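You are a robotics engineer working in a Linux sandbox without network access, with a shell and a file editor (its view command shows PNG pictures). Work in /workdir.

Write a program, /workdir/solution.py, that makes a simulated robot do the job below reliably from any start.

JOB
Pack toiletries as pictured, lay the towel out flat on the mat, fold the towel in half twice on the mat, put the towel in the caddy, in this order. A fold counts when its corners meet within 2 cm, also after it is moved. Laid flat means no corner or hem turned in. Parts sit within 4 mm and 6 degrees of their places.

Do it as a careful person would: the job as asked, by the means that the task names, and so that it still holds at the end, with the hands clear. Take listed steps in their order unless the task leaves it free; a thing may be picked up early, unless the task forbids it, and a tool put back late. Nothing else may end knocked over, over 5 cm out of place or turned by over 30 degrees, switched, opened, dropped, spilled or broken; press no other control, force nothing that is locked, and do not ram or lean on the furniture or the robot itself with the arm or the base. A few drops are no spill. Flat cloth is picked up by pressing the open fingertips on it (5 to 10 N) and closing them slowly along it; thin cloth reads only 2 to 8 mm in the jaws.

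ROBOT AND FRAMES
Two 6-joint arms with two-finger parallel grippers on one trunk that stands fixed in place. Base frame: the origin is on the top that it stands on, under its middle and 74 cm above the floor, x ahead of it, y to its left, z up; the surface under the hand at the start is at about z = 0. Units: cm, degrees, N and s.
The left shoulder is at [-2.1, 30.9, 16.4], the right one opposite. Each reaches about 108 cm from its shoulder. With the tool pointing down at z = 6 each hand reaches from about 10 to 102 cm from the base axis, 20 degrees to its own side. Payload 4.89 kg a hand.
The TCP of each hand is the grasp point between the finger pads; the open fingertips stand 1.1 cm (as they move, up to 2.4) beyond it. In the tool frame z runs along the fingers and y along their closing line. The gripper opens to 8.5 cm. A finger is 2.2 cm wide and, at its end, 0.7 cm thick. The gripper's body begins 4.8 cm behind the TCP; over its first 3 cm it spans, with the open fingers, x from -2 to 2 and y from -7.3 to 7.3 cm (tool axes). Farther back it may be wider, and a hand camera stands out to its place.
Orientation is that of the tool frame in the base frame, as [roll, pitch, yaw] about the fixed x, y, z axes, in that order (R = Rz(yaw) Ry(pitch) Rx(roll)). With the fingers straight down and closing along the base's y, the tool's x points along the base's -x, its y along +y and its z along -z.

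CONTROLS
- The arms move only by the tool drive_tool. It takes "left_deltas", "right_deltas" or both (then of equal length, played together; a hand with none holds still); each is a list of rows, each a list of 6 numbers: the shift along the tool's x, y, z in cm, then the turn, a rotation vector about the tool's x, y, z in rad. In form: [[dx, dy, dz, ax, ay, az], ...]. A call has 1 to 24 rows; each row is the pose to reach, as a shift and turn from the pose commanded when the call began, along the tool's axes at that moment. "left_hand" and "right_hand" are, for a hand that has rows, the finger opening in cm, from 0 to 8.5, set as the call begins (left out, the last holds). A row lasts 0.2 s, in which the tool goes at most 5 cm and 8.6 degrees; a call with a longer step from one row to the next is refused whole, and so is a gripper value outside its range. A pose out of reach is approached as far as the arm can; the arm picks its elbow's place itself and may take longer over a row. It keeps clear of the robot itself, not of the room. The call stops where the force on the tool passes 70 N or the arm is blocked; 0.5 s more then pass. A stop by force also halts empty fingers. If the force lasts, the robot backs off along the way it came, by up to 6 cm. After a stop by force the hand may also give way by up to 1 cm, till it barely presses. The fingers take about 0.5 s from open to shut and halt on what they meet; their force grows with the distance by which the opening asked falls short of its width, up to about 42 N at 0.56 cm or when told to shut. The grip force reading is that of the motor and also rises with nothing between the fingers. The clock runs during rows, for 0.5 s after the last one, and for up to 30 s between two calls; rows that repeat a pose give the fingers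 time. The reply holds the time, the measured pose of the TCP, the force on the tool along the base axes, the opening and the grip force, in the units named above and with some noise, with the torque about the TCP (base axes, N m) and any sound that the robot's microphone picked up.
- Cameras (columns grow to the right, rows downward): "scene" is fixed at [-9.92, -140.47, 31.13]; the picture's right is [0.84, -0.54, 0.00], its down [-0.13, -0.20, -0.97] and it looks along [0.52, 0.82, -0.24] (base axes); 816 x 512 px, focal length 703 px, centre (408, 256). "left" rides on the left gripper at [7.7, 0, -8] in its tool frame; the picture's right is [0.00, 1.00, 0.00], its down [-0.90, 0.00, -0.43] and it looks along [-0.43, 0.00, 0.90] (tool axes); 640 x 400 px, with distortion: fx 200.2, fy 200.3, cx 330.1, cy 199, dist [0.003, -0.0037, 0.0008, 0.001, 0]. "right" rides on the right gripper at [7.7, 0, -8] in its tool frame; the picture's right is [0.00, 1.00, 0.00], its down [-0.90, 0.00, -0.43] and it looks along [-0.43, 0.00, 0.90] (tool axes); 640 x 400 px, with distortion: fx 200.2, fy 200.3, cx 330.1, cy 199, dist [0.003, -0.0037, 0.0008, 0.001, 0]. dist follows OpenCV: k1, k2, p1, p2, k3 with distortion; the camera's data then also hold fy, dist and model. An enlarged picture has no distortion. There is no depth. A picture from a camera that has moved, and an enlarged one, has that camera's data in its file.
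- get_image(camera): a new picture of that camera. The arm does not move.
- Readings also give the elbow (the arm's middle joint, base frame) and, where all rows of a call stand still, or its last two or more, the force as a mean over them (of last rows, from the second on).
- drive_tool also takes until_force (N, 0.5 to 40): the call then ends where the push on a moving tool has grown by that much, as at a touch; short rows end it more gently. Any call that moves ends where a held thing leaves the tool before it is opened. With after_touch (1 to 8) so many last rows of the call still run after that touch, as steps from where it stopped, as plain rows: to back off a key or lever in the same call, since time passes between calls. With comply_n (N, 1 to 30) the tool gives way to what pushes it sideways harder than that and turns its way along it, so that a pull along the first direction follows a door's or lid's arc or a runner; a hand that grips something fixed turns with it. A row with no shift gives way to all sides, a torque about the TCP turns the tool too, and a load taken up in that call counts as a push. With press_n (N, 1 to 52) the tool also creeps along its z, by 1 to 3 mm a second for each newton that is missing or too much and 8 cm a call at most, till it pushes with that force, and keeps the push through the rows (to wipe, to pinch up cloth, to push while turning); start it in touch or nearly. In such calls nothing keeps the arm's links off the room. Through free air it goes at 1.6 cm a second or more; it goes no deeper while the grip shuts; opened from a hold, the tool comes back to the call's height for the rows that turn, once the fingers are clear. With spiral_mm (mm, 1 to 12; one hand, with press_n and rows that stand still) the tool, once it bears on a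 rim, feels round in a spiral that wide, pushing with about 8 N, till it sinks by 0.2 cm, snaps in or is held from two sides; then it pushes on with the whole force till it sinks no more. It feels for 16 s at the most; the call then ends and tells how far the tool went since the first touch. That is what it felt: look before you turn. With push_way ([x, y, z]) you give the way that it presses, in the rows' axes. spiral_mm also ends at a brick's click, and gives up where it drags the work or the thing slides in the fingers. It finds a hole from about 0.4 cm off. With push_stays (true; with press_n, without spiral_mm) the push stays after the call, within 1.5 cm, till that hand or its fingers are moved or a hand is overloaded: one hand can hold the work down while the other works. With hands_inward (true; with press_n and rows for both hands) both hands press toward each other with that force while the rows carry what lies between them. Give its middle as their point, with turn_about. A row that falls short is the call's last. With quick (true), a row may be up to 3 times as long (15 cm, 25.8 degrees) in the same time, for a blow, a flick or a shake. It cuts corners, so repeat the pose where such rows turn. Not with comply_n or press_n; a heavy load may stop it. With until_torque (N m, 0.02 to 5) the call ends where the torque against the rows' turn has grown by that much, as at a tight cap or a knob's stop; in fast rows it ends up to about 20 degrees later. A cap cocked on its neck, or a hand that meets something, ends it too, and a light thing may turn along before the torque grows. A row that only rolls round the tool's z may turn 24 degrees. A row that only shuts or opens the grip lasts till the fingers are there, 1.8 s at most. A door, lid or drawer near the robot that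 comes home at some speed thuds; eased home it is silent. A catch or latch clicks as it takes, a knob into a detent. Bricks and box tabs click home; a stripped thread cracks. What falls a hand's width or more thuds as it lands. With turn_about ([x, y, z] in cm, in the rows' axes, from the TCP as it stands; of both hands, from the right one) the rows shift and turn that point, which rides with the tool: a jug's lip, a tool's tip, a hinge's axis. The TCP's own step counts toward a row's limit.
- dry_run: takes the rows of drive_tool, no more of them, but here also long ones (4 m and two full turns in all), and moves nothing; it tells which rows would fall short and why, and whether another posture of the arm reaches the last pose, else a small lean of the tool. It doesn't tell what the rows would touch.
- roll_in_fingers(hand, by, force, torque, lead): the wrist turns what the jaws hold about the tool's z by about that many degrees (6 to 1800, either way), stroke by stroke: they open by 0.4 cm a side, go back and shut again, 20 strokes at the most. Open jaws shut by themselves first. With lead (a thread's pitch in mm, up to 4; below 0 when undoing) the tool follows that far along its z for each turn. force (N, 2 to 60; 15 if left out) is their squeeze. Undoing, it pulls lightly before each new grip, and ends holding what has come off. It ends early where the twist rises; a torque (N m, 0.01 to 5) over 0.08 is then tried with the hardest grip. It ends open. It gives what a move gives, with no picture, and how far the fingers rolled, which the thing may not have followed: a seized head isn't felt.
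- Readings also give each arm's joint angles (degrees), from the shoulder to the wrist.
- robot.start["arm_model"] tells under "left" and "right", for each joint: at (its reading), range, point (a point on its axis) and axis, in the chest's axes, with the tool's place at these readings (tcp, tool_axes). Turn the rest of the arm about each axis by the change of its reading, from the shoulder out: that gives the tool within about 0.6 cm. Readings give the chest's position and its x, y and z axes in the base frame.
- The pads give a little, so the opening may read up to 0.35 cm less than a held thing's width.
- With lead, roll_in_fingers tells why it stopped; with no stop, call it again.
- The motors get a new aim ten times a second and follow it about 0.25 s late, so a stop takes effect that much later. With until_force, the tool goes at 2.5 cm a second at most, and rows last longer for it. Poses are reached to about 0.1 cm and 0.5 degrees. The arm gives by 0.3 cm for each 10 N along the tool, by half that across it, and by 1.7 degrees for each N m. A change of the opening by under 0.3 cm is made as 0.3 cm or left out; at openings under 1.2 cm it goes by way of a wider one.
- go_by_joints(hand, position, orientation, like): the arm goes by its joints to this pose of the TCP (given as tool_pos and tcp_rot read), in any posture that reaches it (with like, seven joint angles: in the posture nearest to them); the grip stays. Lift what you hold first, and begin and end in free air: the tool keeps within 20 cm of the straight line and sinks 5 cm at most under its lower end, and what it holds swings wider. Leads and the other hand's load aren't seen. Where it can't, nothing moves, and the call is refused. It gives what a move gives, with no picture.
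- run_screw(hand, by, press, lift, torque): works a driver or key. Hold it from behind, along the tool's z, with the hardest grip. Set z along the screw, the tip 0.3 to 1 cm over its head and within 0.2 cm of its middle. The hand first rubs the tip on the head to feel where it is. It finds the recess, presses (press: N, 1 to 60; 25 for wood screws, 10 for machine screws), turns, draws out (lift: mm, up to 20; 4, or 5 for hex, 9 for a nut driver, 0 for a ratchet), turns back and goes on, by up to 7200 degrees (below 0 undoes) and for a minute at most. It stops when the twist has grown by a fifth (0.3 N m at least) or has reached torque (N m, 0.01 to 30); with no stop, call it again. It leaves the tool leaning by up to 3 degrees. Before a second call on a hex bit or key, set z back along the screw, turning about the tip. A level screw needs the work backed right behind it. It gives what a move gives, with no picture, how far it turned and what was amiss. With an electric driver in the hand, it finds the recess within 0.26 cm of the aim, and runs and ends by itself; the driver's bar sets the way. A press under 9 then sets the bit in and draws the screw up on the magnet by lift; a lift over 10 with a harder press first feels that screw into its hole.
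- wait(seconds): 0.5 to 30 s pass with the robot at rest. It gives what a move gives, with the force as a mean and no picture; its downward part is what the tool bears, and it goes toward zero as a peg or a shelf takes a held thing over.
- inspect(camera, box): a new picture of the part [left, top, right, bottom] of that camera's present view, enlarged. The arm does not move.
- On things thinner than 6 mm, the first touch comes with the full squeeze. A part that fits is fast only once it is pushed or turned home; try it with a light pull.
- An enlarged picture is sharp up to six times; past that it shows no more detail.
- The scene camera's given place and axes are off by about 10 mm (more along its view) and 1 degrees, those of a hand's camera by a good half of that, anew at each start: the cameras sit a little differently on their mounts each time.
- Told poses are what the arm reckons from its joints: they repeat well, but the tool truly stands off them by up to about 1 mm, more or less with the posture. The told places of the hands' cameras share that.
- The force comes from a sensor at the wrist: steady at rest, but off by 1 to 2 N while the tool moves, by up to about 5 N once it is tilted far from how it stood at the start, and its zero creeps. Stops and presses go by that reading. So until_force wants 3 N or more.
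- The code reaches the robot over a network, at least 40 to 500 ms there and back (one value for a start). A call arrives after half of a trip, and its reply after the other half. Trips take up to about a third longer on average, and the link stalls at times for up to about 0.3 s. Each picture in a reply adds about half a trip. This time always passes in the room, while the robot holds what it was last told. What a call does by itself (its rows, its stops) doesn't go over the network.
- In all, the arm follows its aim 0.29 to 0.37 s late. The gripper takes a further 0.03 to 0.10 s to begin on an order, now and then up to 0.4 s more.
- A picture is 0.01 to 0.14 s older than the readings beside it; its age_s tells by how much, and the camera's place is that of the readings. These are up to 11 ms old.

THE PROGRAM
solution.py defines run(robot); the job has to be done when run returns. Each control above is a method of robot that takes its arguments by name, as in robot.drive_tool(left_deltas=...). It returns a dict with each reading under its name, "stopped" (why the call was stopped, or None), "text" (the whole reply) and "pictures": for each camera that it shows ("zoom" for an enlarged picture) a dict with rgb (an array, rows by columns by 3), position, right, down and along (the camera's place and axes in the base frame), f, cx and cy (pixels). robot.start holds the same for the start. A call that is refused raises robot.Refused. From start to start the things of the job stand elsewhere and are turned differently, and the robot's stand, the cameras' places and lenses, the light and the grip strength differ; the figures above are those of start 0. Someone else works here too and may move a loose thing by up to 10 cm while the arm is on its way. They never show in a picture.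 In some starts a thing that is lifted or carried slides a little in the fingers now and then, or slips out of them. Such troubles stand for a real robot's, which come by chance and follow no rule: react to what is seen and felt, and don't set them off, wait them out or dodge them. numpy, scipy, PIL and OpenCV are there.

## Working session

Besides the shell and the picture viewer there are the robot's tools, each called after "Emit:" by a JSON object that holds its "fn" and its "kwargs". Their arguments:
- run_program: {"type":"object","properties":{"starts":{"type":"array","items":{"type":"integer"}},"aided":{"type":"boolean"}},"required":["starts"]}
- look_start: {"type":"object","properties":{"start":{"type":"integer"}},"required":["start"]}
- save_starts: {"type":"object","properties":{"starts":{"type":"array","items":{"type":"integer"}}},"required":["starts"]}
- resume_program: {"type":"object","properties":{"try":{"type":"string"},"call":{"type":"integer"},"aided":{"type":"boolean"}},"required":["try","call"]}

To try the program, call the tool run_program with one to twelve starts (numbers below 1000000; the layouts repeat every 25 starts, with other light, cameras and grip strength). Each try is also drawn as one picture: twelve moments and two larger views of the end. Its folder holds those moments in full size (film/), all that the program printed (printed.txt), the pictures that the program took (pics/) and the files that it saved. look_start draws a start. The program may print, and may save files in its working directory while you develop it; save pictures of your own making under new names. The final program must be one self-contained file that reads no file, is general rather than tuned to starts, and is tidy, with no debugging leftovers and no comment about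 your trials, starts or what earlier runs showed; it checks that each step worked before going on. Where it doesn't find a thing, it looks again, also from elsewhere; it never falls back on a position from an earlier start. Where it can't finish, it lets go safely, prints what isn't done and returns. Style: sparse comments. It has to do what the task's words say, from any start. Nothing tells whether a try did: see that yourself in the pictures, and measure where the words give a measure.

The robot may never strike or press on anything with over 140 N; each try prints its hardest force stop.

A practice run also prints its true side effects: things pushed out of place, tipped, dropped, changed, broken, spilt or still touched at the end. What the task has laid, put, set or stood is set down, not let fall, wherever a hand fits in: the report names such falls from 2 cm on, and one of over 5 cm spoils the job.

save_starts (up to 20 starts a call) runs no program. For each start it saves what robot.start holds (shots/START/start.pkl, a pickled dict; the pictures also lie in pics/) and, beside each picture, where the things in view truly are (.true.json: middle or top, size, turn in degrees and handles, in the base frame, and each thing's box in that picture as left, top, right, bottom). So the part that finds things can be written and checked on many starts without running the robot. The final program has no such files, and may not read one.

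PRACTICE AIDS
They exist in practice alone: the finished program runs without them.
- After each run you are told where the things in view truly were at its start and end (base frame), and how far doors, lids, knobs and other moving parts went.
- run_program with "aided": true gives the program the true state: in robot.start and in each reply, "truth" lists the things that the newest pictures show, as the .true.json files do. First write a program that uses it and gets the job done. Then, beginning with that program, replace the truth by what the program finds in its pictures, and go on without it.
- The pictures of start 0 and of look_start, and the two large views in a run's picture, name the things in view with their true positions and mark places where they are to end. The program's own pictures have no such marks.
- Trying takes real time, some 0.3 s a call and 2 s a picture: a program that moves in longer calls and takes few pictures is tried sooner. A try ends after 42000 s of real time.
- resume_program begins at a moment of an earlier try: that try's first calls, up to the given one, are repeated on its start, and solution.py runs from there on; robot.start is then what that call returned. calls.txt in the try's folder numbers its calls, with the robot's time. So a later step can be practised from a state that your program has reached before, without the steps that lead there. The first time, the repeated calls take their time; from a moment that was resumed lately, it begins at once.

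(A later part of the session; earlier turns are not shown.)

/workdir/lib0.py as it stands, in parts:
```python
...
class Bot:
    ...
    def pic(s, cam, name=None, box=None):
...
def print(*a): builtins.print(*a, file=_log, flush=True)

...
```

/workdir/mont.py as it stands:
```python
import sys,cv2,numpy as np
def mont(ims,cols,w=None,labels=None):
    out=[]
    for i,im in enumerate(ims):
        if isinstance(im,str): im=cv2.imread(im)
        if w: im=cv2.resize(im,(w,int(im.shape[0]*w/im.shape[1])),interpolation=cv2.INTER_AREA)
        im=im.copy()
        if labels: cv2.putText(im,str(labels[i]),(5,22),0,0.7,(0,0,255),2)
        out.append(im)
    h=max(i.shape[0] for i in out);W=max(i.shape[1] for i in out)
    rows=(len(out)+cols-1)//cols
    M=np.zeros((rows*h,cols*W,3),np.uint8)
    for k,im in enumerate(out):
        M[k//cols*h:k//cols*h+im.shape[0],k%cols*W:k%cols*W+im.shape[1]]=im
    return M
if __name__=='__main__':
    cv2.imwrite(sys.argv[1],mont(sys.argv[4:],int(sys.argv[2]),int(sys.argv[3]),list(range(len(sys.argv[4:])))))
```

```bash
cd /workdir && R=runs/017_start2 && python3 mont.py tmp/m.jpg 3 640 $R/survey.png $R/v0.png $R/v1.png $R/v2.png $R/v3.png $R/v4.png $R/v5.png $R/v0raw.png $R/towel.png && python3 -c "
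import pickle
d=pickle.load(open('runs/017_start2/v0.pkl','rb'))
for t in d['truth']: print({k:v for k,v in t.items()})
print({k:v for k,v in d['pic'].items() if k!='rgb'})
d=pickle.load(open('runs/017_start2/v0raw.pkl','rb'))
print({k:v for k,v in d['pic'].items() if k!='rgb'})
"
```

```text
{'name': 'caddy', 'centre': [32.4, -62.6, 1.6], 'size': [19.0, 35.0, 3.2], 'yaw': -88.0, 'tilt': 0, 'foot_top_z': [0.0, 3.2]}
{'name': 'soap dish', 'centre': [29.8, -39.4, 1.3], 'size': [8.7, 5.9, 1.7], 'yaw': -90.0, 'tilt': 0, 'foot_top_z': [0.4, 2.1]}
{'name': 'pink soap', 'centre': [38.3, -39.4, 1.6], 'size': [7.0, 4.2, 2.4], 'yaw': -85.0, 'tilt': 0, 'foot_top_z': [0.4, 2.8]}
{'name': 'travel shampoo', 'centre': [44.3, -47.5, 5.1], 'size': [4.4, 2.8, 9.3], 'yaw': 0.0, 'tilt': 0, 'foot_top_z': [0.4, 9.7]}
{'name': 'soap dish lid', 'centre': [46.6, -39.4, 1.5], 'size': [8.7, 5.9, 2.1], 'yaw': -90.0, 'tilt': 0, 'foot_top_z': [0.4, 2.5]}
{'name': 'shampoo cap', 'centre': [33.3, -47.5, 1.3], 'size': [2.6, 2.6, 1.8], 'yaw': 90.0, 'tilt': 0, 'foot_top_z': [0.4, 2.2]}
{'name': 'towel', 'centre': [38.0, 10.5, 0.4], 'corners': [[20.0, -7.4, 0.4], [46.8, -14.0, 0.4], [54.9, 29.1, 1.0], [29.3, 35.7, 0.7]], 'top_z': 1.1, 'own_corners': [[29.3, 35.7, 0.7], [20.0, -7.4, 0.4], [46.8, -14.0, 0.4], [54.9, 29.1, 1.0]], 'lies_open': 1.0}
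{'name': 'mat', 'top': [38.5, -3.0, 0.2], 'size': [55.0, 40.0], 'yaw': -90.0}
{'name': 'caddy', 'top': [27.7, -62.7, 0.4], 'size': [18.4, 25.0], 'yaw': -88.0}
{'name': 'white toiletry tray', 'centre': [38.3, -41.9, 0.6], 'size': [17.0, 25.0, 1.1], 'yaw': -90.0, 'tilt': 0, 'foot_top_z': [0.0, 1.1]}
{'name': 'caddy leaflet', 'centre': [64.6, -52.0, 13.3], 'size': [42.0, 19.3, 26.5], 'yaw': -90.0, 'tilt': 0, 'foot_top_z': [0.0, 26.5]}
{'name': 'emergency lantern', 'centre': [47.3, 46.4, 7.5], 'size': [8.2, 8.2, 15.0], 'yaw': -90.0, 'tilt': 0, 'foot_top_z': [0.0, 15.0]}
{'name': 'charging chart', 'centre': [63.8, 69.0, 18.7], 'size': [42.0, 19.3, 37.3], 'yaw': -90.0, 'tilt': 0, 'foot_top_z': [0.0, 37.3]}
{'name': 'mosquito trap', 'centre': [46.2, 35.5, 6.9], 'size': [8.8, 8.8, 13.5], 'yaw': -87.0, 'tilt': 2, 'foot_top_z': [0.0, 13.9]}
{'name': 'green lead', 'centre': [32.0, 43.8, 0.2], 'corners': [[29.8, 56.6, 0.5], [30.4, 32.6, 0.2], [33.6, 32.6, 0.2], [34.2, 56.6, 0.5]], 'top_z': 0.5}
{'name': 'yellow lead', 'centre': [22.5, 40.3, 0.2], 'corners': [[20.3, 52.1, 0.5], [20.8, 30.2, 0.2], [24.2, 30.2, 0.2], [24.7, 52.1, 0.6]], 'top_z': 0.6}
{'position': array([ 28.48, -50.44,  31.98]), 'right': array([0.0013, 1.    , 0.0013]), 'down': array([ 0.9025, -0.0017,  0.4308]), 'along': array([ 4.308e-01,  6.000e-04, -9.025e-01]), 'f': 285.0, 'cx': 321.5, 'cy': 288.3, 'age_s': 0.044}
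{'position': array([ 28.49, -50.44,  31.99]), 'right': array([0.0013, 1.    , 0.0016]), 'down': array([ 0.9025, -0.0018,  0.4307]), 'along': array([ 4.307e-01,  9.000e-04, -9.025e-01]), 'f': 200.2, 'cx': 330.1, 'cy': 199.0, 'fy': 200.3, 'dist': array([ 0.003 , -0.0037,  0.0008,  0.001 ,  0.    ]), 'model': 'radial', 'age_s': 0.027}
```

View /workdir/tmp/m.jpg

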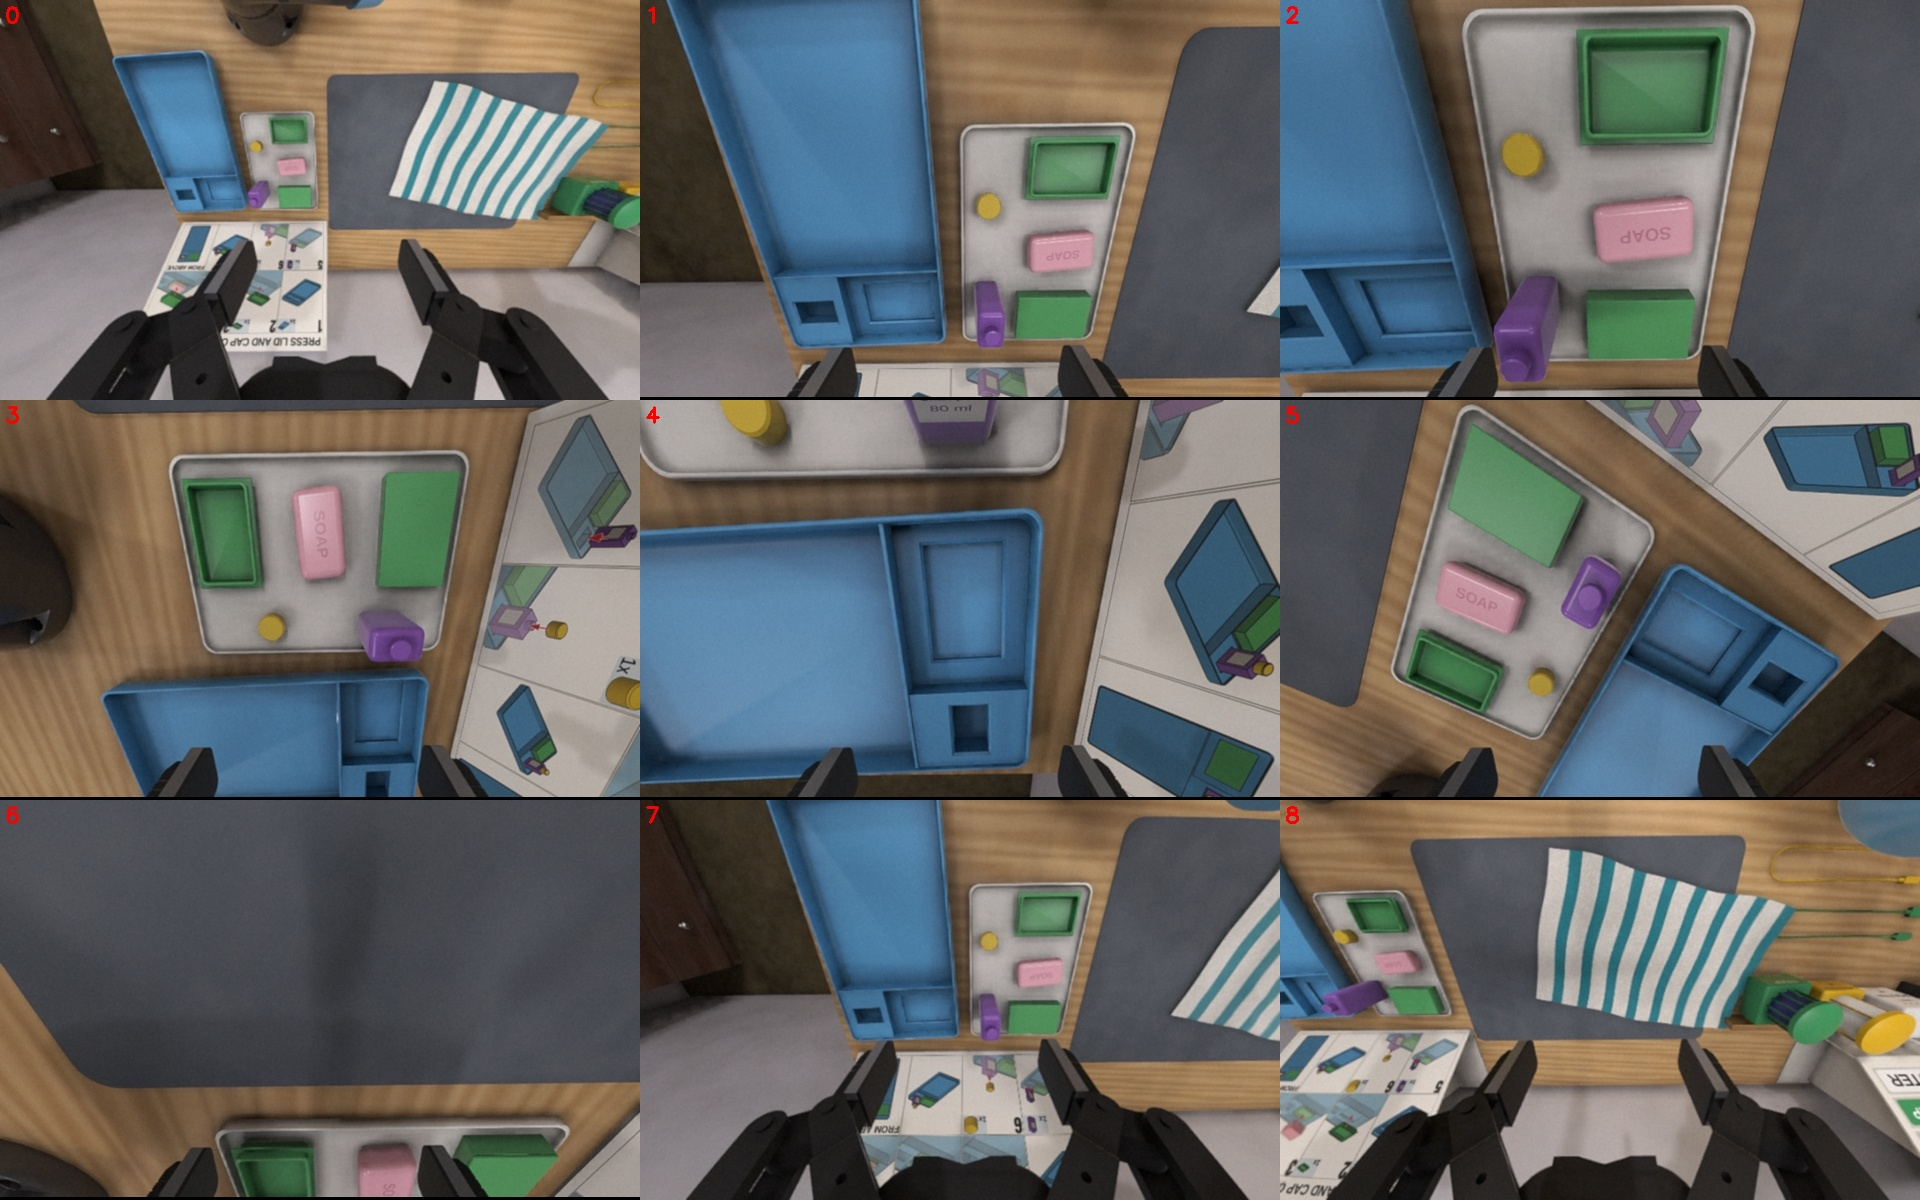

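```bash
cd /workdir && python3 mont.py tmp/m.jpg 4 480 runs/017_start*/v0.png runs/017_start*/v3.png; ls runs/004_start4 pics | head -40
```

```text
pics:

runs/004_start4:
cad.pkl
cad.png
cadz.pkl
cadz.png
calls.txt
card.pkl
card.png
cardz.pkl
cardz.png
film
film.png
pics
printed.txt
solution.py
top.pkl
top.png
topz.pkl
topz.png
tray.pkl
tray.png
trayz.pkl
trayz.png
```

View /workdir/tmp/m.jpg

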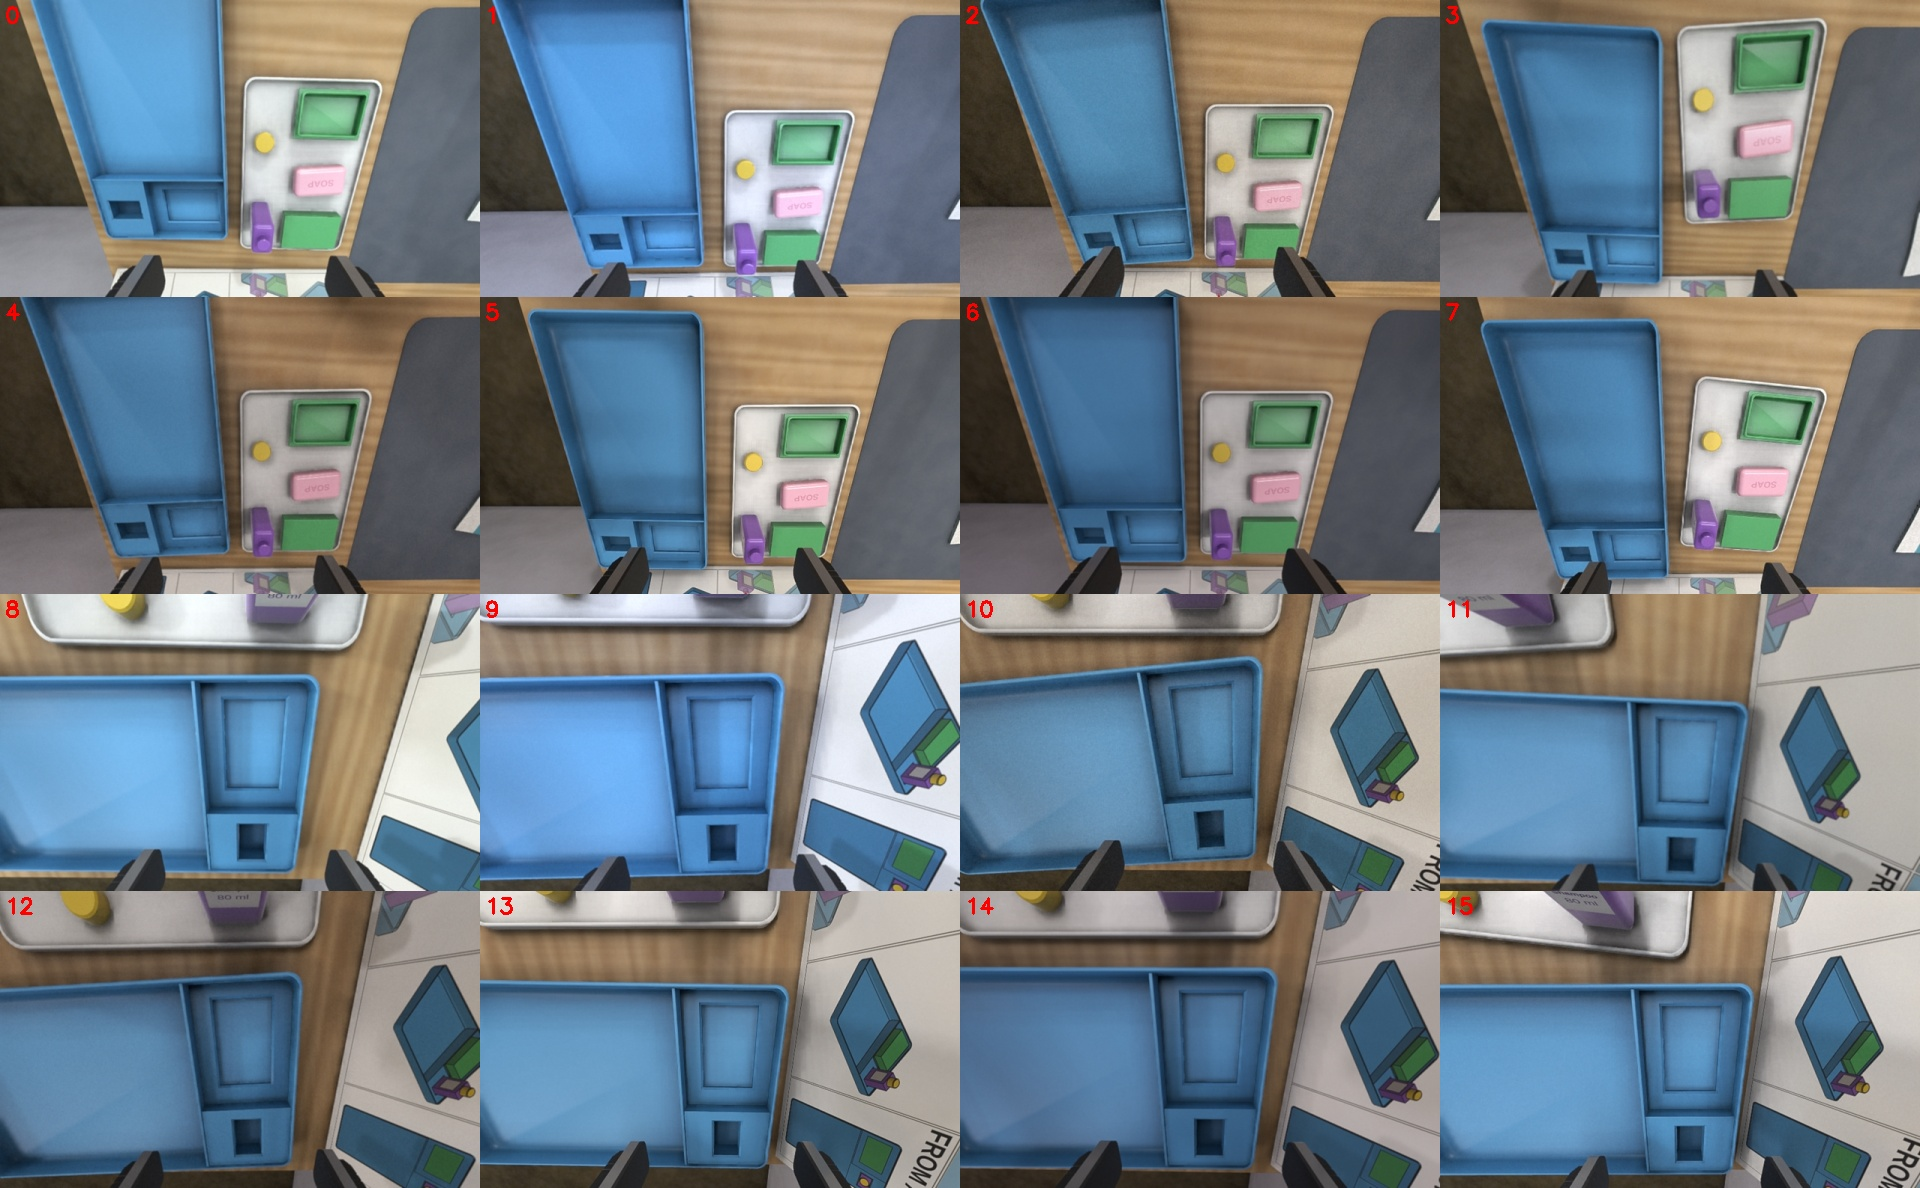

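View /workdir/runs/004_start4/cardz.png

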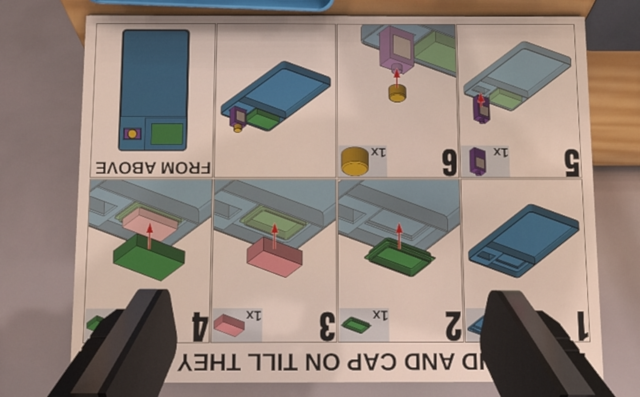

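```bash
cd /workdir && cat > tmp/col.py <<'E'
import pickle,glob,numpy as np,cv2
def proj(p, X):
    d = np.asarray(X, float) - p['position']; z = d @ p['along']
    return np.stack([p['cx'] + p['f'] * (d @ p['right']) / z, p['cy'] + p['f'] * (d @ p['down']) / z], -1)
rows={}
for r in sorted(glob.glob('runs/017_*')):
  for v in ('survey','v0'):
    d=pickle.load(open(f'{r}/{v}.pkl','rb')); p=d['pic']
    T={t['name']:t for t in d['truth'] if 'centre' in t}
    pts={n:[*T[n]['centre'][:2],z] for n,z in (('caddy',.4),('soap dish',.7),('pink soap',2.8),('travel shampoo',8),('soap dish lid',2.5),('shampoo cap',2.2))}
    c=np.array(T['white toiletry tray']['centre']); pts['tray']=c+[-9,-4,0]; pts['wood']=c+[-15,0,-.6]; pts['mat']=[35,c[1]+16,.2]
    for n,X in pts.items():
        u,w=proj(p,X).round().astype(int)
        if w<3: continue
        c=np.median(p['rgb'][w-2:w+3,u-2:u+3].reshape(-1,3),0); L=np.log(c+6)
        rows.setdefault(n,[]).append((*c,L[0]-L[1],L[2]-L[1]))
np.set_printoptions(precision=2,suppress=True,linewidth=200)
for n,r in rows.items():
    r=np.array(r); print(f'{n:16s}',r.min(0),r.max(0))
E
python3 tmp/col.py; python3 - <<'E'
import cv2,numpy as np
a=cv2.imread('/workdir/runs/017_start10/v2.png')[30:290,160:500]
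b=cv2.imread('/workdir/runs/017_start113/v3.png')[70:390,200:460]
c=cv2.imread('/workdir/runs/004_start4/trayz.png')
import sys; sys.path.insert(0,'/workdir')
from mont import mont
cv2.imwrite('/workdir/tmp/m.jpg',mont([cv2.resize(a,None,fx=3,fy=3,interpolation=cv2.INTER_CUBIC),cv2.resize(b,None,fx=2.5,fy=2.5,interpolation=cv2.INTER_CUBIC)],2))
E
```

```text
Traceback (most recent call last):
  File "/workdir/tmp/col.py", line 11, in <module>
    c=np.array(T['white toiletry tray']['centre']); pts['tray']=c+[-9,-4,0]; pts['wood']=c+[-15,0,-.6]; pts['mat']=[35,c[1]+16,.2]
               ~^^^^^^^^^^^^^^^^^^^^^^^
KeyError: 'white toiletry tray'
```

View /workdir/tmp/m.jpg

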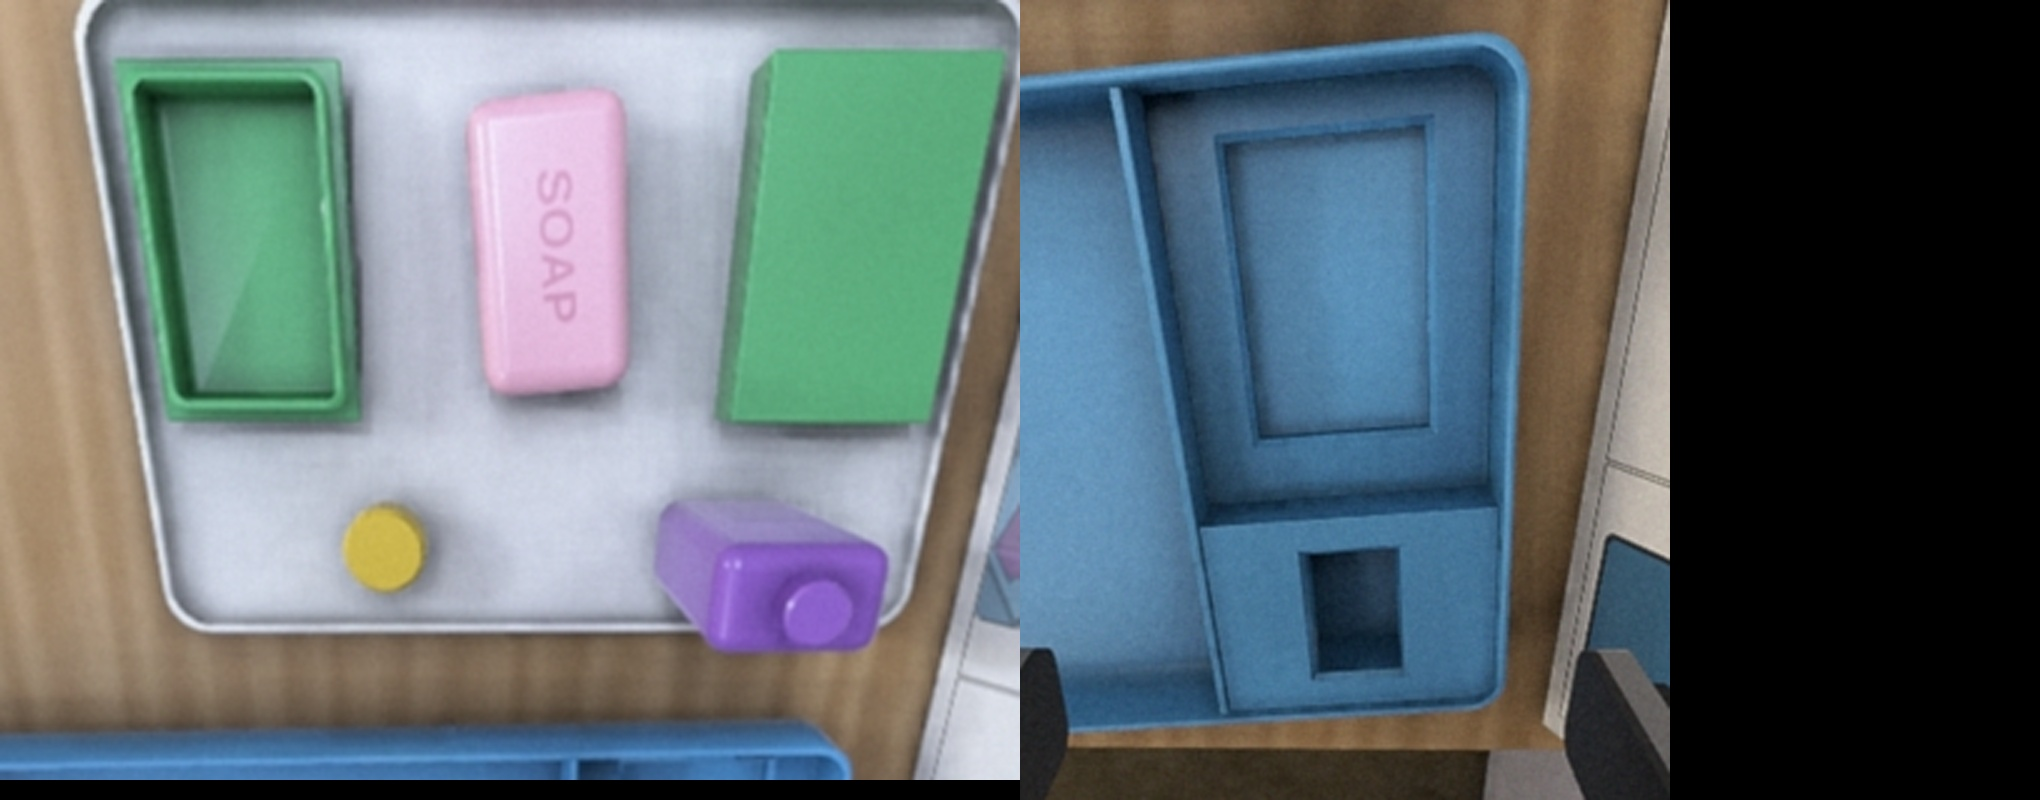

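```bash
cd /workdir && python3 - <<'E'
import pickle,glob
for r in sorted(glob.glob('runs/017_*')):
    d=pickle.load(open(f'{r}/v0.pkl','rb'))
    print(r[5:],[t['name'] for t in d['truth']][9:])
    prev=None
    for v in ('survey','v0','v1','v2','v3','v4','v5','towel'):
        d=pickle.load(open(f'{r}/{v}.pkl','rb'))
        T={t['name']:t['centre'] for t in d['truth'] if 'centre' in t}
        if prev:
            for k in T:
                if k in prev and max(abs(a-b) for a,b in zip(T[k],prev[k]))>.25: print('   moved',v,k,prev[k],T[k])
        prev={**(prev or {}),**T}
E
sed -i "s/c=np.array(T\['white toiletry tray'\]\['centre'\])/c=np.array(T['pink soap']['centre'])+[0,-2.5,-1]/" tmp/col.py; python3 tmp/col.py
```

```text
017_start0 ['white toiletry tray', 'caddy leaflet', 'charging chart']
017_start10 ['white toiletry tray', 'caddy leaflet', 'battery pack', 'charging chart']
017_start113 ['white toiletry tray', 'caddy leaflet', 'battery pack', 'charging chart']
017_start19 ['white toiletry tray', 'caddy leaflet', 'mosquito trap', 'emergency lantern', 'green lead', 'yellow lead']
017_start2 ['white toiletry tray', 'caddy leaflet', 'emergency lantern', 'charging chart', 'mosquito trap', 'green lead', 'yellow lead']
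017_start23 ['white toiletry tray', 'caddy leaflet', 'mosquito trap', 'emergency lantern', 'green lead', 'yellow lead', 'wifi router']
017_start6 ['white toiletry tray', 'caddy leaflet', 'charging chart']
017_start7 ['white toiletry tray', 'caddy leaflet', 'mosquito trap', 'emergency lantern', 'green lead', 'yellow lead']
caddy            [ 64.   109.   148.    -0.59   0.24] [112.   199.   255.    -0.47   0.34]
soap dish        [ 76.   140.    88.    -0.66  -0.45] [150.   210.   176.    -0.27  -0.17]
pink soap        [200.   144.   158.     0.14   0.06] [255.   221.   238.     0.33   0.18]
travel shampoo   [ 74.    43.   101.     0.29   0.56] [164.   118.   211.     0.49   0.82]
soap dish lid    [ 78.   141.    88.    -0.63  -0.45] [115.   209.   139.    -0.5   -0.31]
shampoo cap      [159.   142.    60.     0.02  -0.95] [255.   229.   141.     0.17  -0.24]
tray             [ 56.   105.    77.    -0.58  -0.29] [251.   255.   255.     0.03   0.06]
wood             [143.   110.    76.     0.14  -0.35] [213.   181.   145.     0.25  -0.17]
mat              [74.   77.   84.   -0.1   0.06] [106.   116.   139.    -0.02   0.18]
```

```bash
mkdir -p /workdir/src && cd /workdir && cat > tmp/vis0.py <<'E'
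import cv2, numpy as np, pickle, glob
from scipy.optimize import least_squares
from scipy.spatial import ConvexHull
from scipy.spatial.transform import Rotation
np.set_printoptions(precision=2,suppress=True,linewidth=200)

def block(length, width, z0, z1, corner=0.0, edge=0.0):
    points = []
    for lean in np.radians([0, 30, 60, 90] if edge else [0]):
        r, dz = corner - edge * (1 - np.cos(lean)), edge * (1 - np.sin(lean))
        for a in np.radians(np.arange(0, 91, 15) if corner else [0]):
            x, y = length / 2 - corner + r * np.cos(a), width / 2 - corner + r * np.sin(a)
            points += [(i * x, j * y, z) for i in (-1, 1) for j in (-1, 1) for z in (z0 + dz, z1 - dz)]
    return np.array(points)

COL = dict(blue=(151, 20, .3), green=(-146, 20, .3), pink=(24, 24, .1), purple=(61, 18, .4), yellow=(-82, 14, .5))
class View:
    def __init__(s, pic, mount):
        s.rgb = pic['rgb']; s.mount = mount
        s.f, s.c = pic['f'], np.array([pic['cx'], pic['cy']])
        if 'dist' in pic:
            K = np.array([[pic['f'], 0, pic['cx']], [0, pic['fy'], pic['cy']], [0, 0, 1]])
            s.rgb = cv2.undistort(s.rgb, K, pic['dist'])
        s.C = np.array(pic['position']); s.A = np.array([pic['right'], pic['down'], pic['along']])
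        big = cv2.resize(cv2.GaussianBlur(s.rgb.astype(np.float32), (0, 0), .7), None, fx=2, fy=2)
        L = np.log(big + 6); a, b = L[..., 0] - L[..., 1], L[..., 2] - L[..., 1]
        s.hue, s.sat, s.val = np.degrees(np.arctan2(b, a)), np.hypot(a, b), big.max(2)
    def frame(s):
        return s.C + s.mount[:3] @ s.A, Rotation.from_rotvec(s.mount[3:6], degrees=True).as_matrix() @ s.A
    def project(s, X):
        C, A = s.frame(); Y = (np.asarray(X) - C) @ A.T
        return s.c + s.f * (1 + s.mount[6] / 100) * Y[..., :2] / np.maximum(Y[..., 2:], .5)
    def ground(s, uv, z):
        C, A = s.frame(); uv = (np.asarray(uv, float) - s.c) / (s.f * (1 + s.mount[6] / 100))
        d = uv @ A[:2] + A[2]
        return C + d * (z - C[2]) / d[..., 2:]
    def mask(s, col):
        h, w, m = COL[col]
        M = (np.abs((s.hue - h + 180) % 360 - 180) < w) & (s.sat > m) & (s.val > 30)
        return cv2.morphologyEx(M.astype(np.uint8), cv2.MORPH_OPEN, np.ones((5, 5)))
    def outline(s, col, at):
        M = s.mask(col)
        cs, _ = cv2.findContours(M, cv2.RETR_EXTERNAL, cv2.CHAIN_APPROX_NONE)
        uv = s.project(at) * 2
        cs = [c for c in cs if cv2.pointPolygonTest(c, tuple(map(float, uv)), True) > -4]
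        if not cs: return None
        c = max(cs, key=len)[:, 0]
        bad = (s.val < 70) & (s.sat < .2)
        bad[:, :] &= np.arange(bad.shape[0])[:, None] > 2 * (s.c[1] + s.f * .17)
        if col != 'purple': bad |= s.mask('purple') > 0
        bad[[0, -1]] = True; bad[:, [0, -1]] = True
        bad = cv2.dilate(bad.astype(np.uint8), np.ones((15, 15)))
        c = c[bad[c[:, 1], c[:, 0]] == 0]
        return (c[::max(1, len(c) // 120)] + .5) / 2
def place(P, pose):
    c, s = np.cos(np.radians(pose[3])), np.sin(np.radians(pose[3]))
    return P @ np.array([[c, s, 0], [-s, c, 0], [0, 0, 1]]) + pose[:3]
def gap(view, shape, pose, pts):
    d = []
    for P in shape:
        E = ConvexHull(view.project(place(P, pose))).equations
        d.append((pts @ E[:, :2].T + E[:, 2]).max(1))
    return np.min(d, 0)
SH = {'caddy': ('blue', lambda g: [block(35, 19, 0, 3.2, g[0])], [1.5]),
 'soap dish': ('green', lambda g: [block(8.7, 5.9, g[0], g[1]), block(g[2], g[2] - 2.8, 0, 1.7, .5)], [.8, 1.1, 8.]),
 'pink soap': ('pink', lambda g: [block(7, 4.2, 0, 2.4, g[0], g[0])], [.6]),
 'soap dish lid': ('green', lambda g: [block(8.7, 5.9, 0, g[0])], [2.1]),
 'travel shampoo': ('purple', lambda g: [block(4.4, 2.8, 0, g[0], g[1], g[1]), block(g[2], g[2], 7, 9.3, g[2] / 2)], [8., .6, 1.8]),
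 'shampoo cap': ('yellow', lambda g: [block(g[0], g[0], 0, 1.8, g[0] / 2)], [2.6])}
def tpose(T, n):
    t = T[n]; return np.array([*t['centre'][:2], t['foot_top_z'][0], t['yaw'] + (90 if n == 'caddy' else 0)], float)
def load(r, vs):
    mount = np.zeros(7); V = {}; T = {}
    for v in vs:
        d = pickle.load(open(f'{r}/{v}.pkl', 'rb')); V[v] = View(d['pic'], mount)
        T.update({t['name']: t for t in d['truth'] if 'centre' in t})
    return mount, V, T
E
cat > tmp/t1.py <<'E'
import sys; sys.path.insert(0,'tmp')
from vis0 import *
out={}
for r in sorted(glob.glob('runs/017_*')):
    mount,V,T=load(r,['v0','v1','v2','v3','v4'])
    S=[]
    for v,view in V.items():
        for n,(col,_,_) in SH.items():
            if v=='v3' and n!='caddy': continue
            at=np.array(T[n]['centre'])+([12,4,0] if n=='caddy' else [0,0,3.4] if 'travel' in n else 0)
            o=view.outline(col,at)
            if o is not None and len(o)>20: S.append((v,n,o))
    names=list(SH); P0=np.array([tpose(T,n) for n in names]); G0=np.concatenate([SH[n][2] for n in names]); gi=np.cumsum([0]+[len(SH[n][2]) for n in names])
    def res(x,sep=False):
        mount[:]=x[:7]; P=P0.copy(); P[:,[0,1,3]]+=x[7:25].reshape(6,3); grow=x[25:31]; G=G0+x[31:]
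        sh={n:SH[n][1](G[gi[i]:gi[i+1]]) for i,n in enumerate(names)}
        R=[gap(V[v],sh[n],P[names.index(n)],o)-grow[names.index(n)] for v,n,o in S]
        return R if sep else np.concatenate(R+[x*.1])
    s=least_squares(res,np.zeros(31+len(G0)),loss='soft_l1',f_scale=1,diff_step=None,max_nfev=8)
    s=least_squares(res,s.x,loss='cauchy',f_scale=.5,max_nfev=8)
    x=s.x; R=res(x,True)
    print(r,'mount',x[:7],'med',np.median(np.abs(np.concatenate(R))).round(2))
    print('  dpose',x[7:25]); print('  grow',x[25:31],'G',G0+x[31:])
    P=P0.copy(); P[:,[0,1,3]]+=x[7:25].reshape(6,3)
    out[r]=(x[:7].copy(),dict(zip(names,P)))
pickle.dump(out,open('tmp/cal.pkl','wb'))
E
time python3 tmp/t1.py
```

```text
runs/017_start0 mount [-0.15  0.05  0.56  0.32  0.89 -0.24  0.31] med 0.4
  dpose [ 0.14  0.02 -0.39  0.14 -0.06  0.16  0.13 -0.04  0.02  0.13 -0.09  0.25 -0.01 -0.09 -0.36  0.08 -0.03  1.37]
  grow [-2.93 -1.21  0.04 -1.12 -1.57 -1.47] G [1.37 1.07 0.59 8.16 0.78 2.09 8.32 0.69 1.95 2.54]
runs/017_start10 mount [ 0.29 -0.21  0.85  0.06 -0.39 -0.66  0.09] med 0.39
  dpose [ 0.01 -0.01 -0.38  0.07 -0.13 -0.37 -0.02 -0.06 -0.59 -0.06 -0.12 -0.43 -0.12 -0.02 -0.35  0.01  0.04 -1.56]
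  grow [-2.83 -1.29 -0.39 -1.44 -1.29 -1.99] G [1.23 1.01 0.91 8.1  0.85 2.05 8.18 0.66 1.78 2.53]
runs/017_start113 mount [ 0.05  0.26 -0.24  0.41  0.28  0.19  0.44] med 0.38
  dpose [ 0.17  0.01 -0.16  0.08 -0.06  0.27  0.02 -0.05  0.22  0.03  0.03 -0.02  0.    0.03  0.58  0.09  0.01  3.55]
  grow [-3.78 -1.55 -0.29 -0.81 -1.35 -1.28] G [1.26 0.39 0.98 8.04 0.77 1.81 8.22 0.68 1.77 2.54]
runs/017_start19 mount [ 0.09 -0.91  0.05 -0.11 -0.17  0.32  1.55] med 0.48
  dpose [ 0.16 -0.06  0.64  0.11 -0.32  0.16  0.02 -0.24  0.25 -0.09 -0.23  0.51 -0.07 -0.03  0.35  0.16 -0.16 -1.48]
  grow [-5.24 -2.22 -0.01 -2.98 -1.8  -2.6 ] G [0.7  1.02 0.3  8.01 0.85 2.41 8.12 0.67 1.57 2.63]
runs/017_start2 mount [ 0.06 -0.33 -0.31 -0.    0.03 -0.51  1.22] med 0.41
  dpose [ 0.11  0.18  0.29  0.02 -0.05  0.25 -0.06 -0.03  0.03 -0.05  0.05  0.13 -0.1   0.06  0.06  0.02  0.04 -0.24]
  grow [-4.28 -1.7   0.66 -1.38 -1.53 -1.59] G [1.46 0.98 0.63 8.21 0.81 1.89 8.2  0.71 1.72 2.55]
runs/017_start23 mount [-0.07 -0.02 -0.76 -0.13  0.34  0.35  1.32] med 0.31
  dpose [ 0.02  0.13  0.42 -0.04 -0.13  0.55 -0.15 -0.09  0.19 -0.18  0.    0.21 -0.11  0.06  0.43 -0.03 -0.02  0.02]
  grow [-4.2  -1.72  0.06 -1.16 -1.12 -1.5 ] G [1.1  0.42 0.99 8.05 0.79 1.86 8.02 0.68 0.14 2.56]
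runs/017_start6 mount [-0.31  0.28  0.76 -0.19 -0.3   0.69  0.73] med 0.44
  dpose [ 0.2  -0.08 -0.25  0.16 -0.19 -0.32  0.06 -0.24 -0.31  0.03 -0.09 -0.29 -0.01 -0.06 -0.15  0.11 -0.12 -2.2 ]
  grow [-4.47 -1.89  0.81 -1.3  -1.36 -1.46] G [1.07 0.84 0.31 7.9  0.88 1.84 8.11 0.67 1.68 2.52]
runs/017_start7 mount [-0.44 -0.46 -0.21 -0.99 -0.22  0.42  1.56] med 0.4
  dpose [ 0.18  0.08 -0.02  0.18 -0.06  0.51  0.07 -0.05  0.29  0.16 -0.07  0.42  0.05 -0.06 -0.57  0.2  -0.04 -3.36]
  grow [-4.24 -1.73  0.17 -1.07 -1.63 -1.99] G [0.94 1.03 0.4  8.01 0.81 1.85 8.2  0.71 1.68 2.62]
real	0m31.338s
user	0m41.142s
sys	0m0.580s
```

```bash
cd /workdir && python3 - <<'E'
import cv2,numpy as np
np.set_printoptions(linewidth=220)
for r in ('19','2','10'):
    a=cv2.imread(f'runs/017_start{r}/v3.png')[...,::-1].astype(int)
    col=a[:,198:203].mean(1).round().astype(int)
    y=np.argmax((col[:,2]-col[:,0]>30))
    print(r,y); print(col[y-8:y+10].T); print((col[y-8:y+10]@[.3,.59,.11]).round().astype(int))
a=cv2.imread('runs/017_start19/v1.png'); b=cv2.imread('runs/017_start19/v3.png')
cv2.imwrite('tmp/m.png',np.hstack([cv2.resize(a[100:330,180:440],None,fx=4,fy=4,interpolation=0),cv2.resize(b[120:350,240:440],None,fx=4,fy=4,interpolation=0)]))
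E
```

```text
19 135
[[133 132 130 128 128 126 121 112 103 100 102 102  92  74  56  47  41  38]
 [112 111 110 108 109 106 107 110 121 138 154 158 147 125 100  86  77  73]
 [ 89  87  87  86  85  86  92 108 138 171 195 202 191 166 139 123 111 106]]
[116 115 113 112 112 110 110 110 117 130 143 146 135 114  91  78  70  66]
2 119
[[ 94  91  90  90  86  84  79  74  75  79  82  79  67  52  42  42  40  36]
 [ 77  75  74  73  71  70  71  79  98 117 126 124 109  90  78  75  72  67]
 [ 62  60  59  57  55  55  64  86 120 149 162 160 145 125 111 108 104  98]]
[ 80  78  77  76  74  73  73  78  94 109 117 114 100  82  71  69  66  61]
10 108
[[150 149 148 147 146 142 134 120 113 116 113 118 111  94  72  54  51  48]
 [133 132 131 130 128 124 119 116 131 162 177 187 178 159 133 109 103  99]
 [116 115 114 113 113 110 107 116 155 210 239 253 245 225 196 170 161 156]]
[136 135 134 133 132 128 122 117 128 153 165 174 165 147 122  99  94  90]
```

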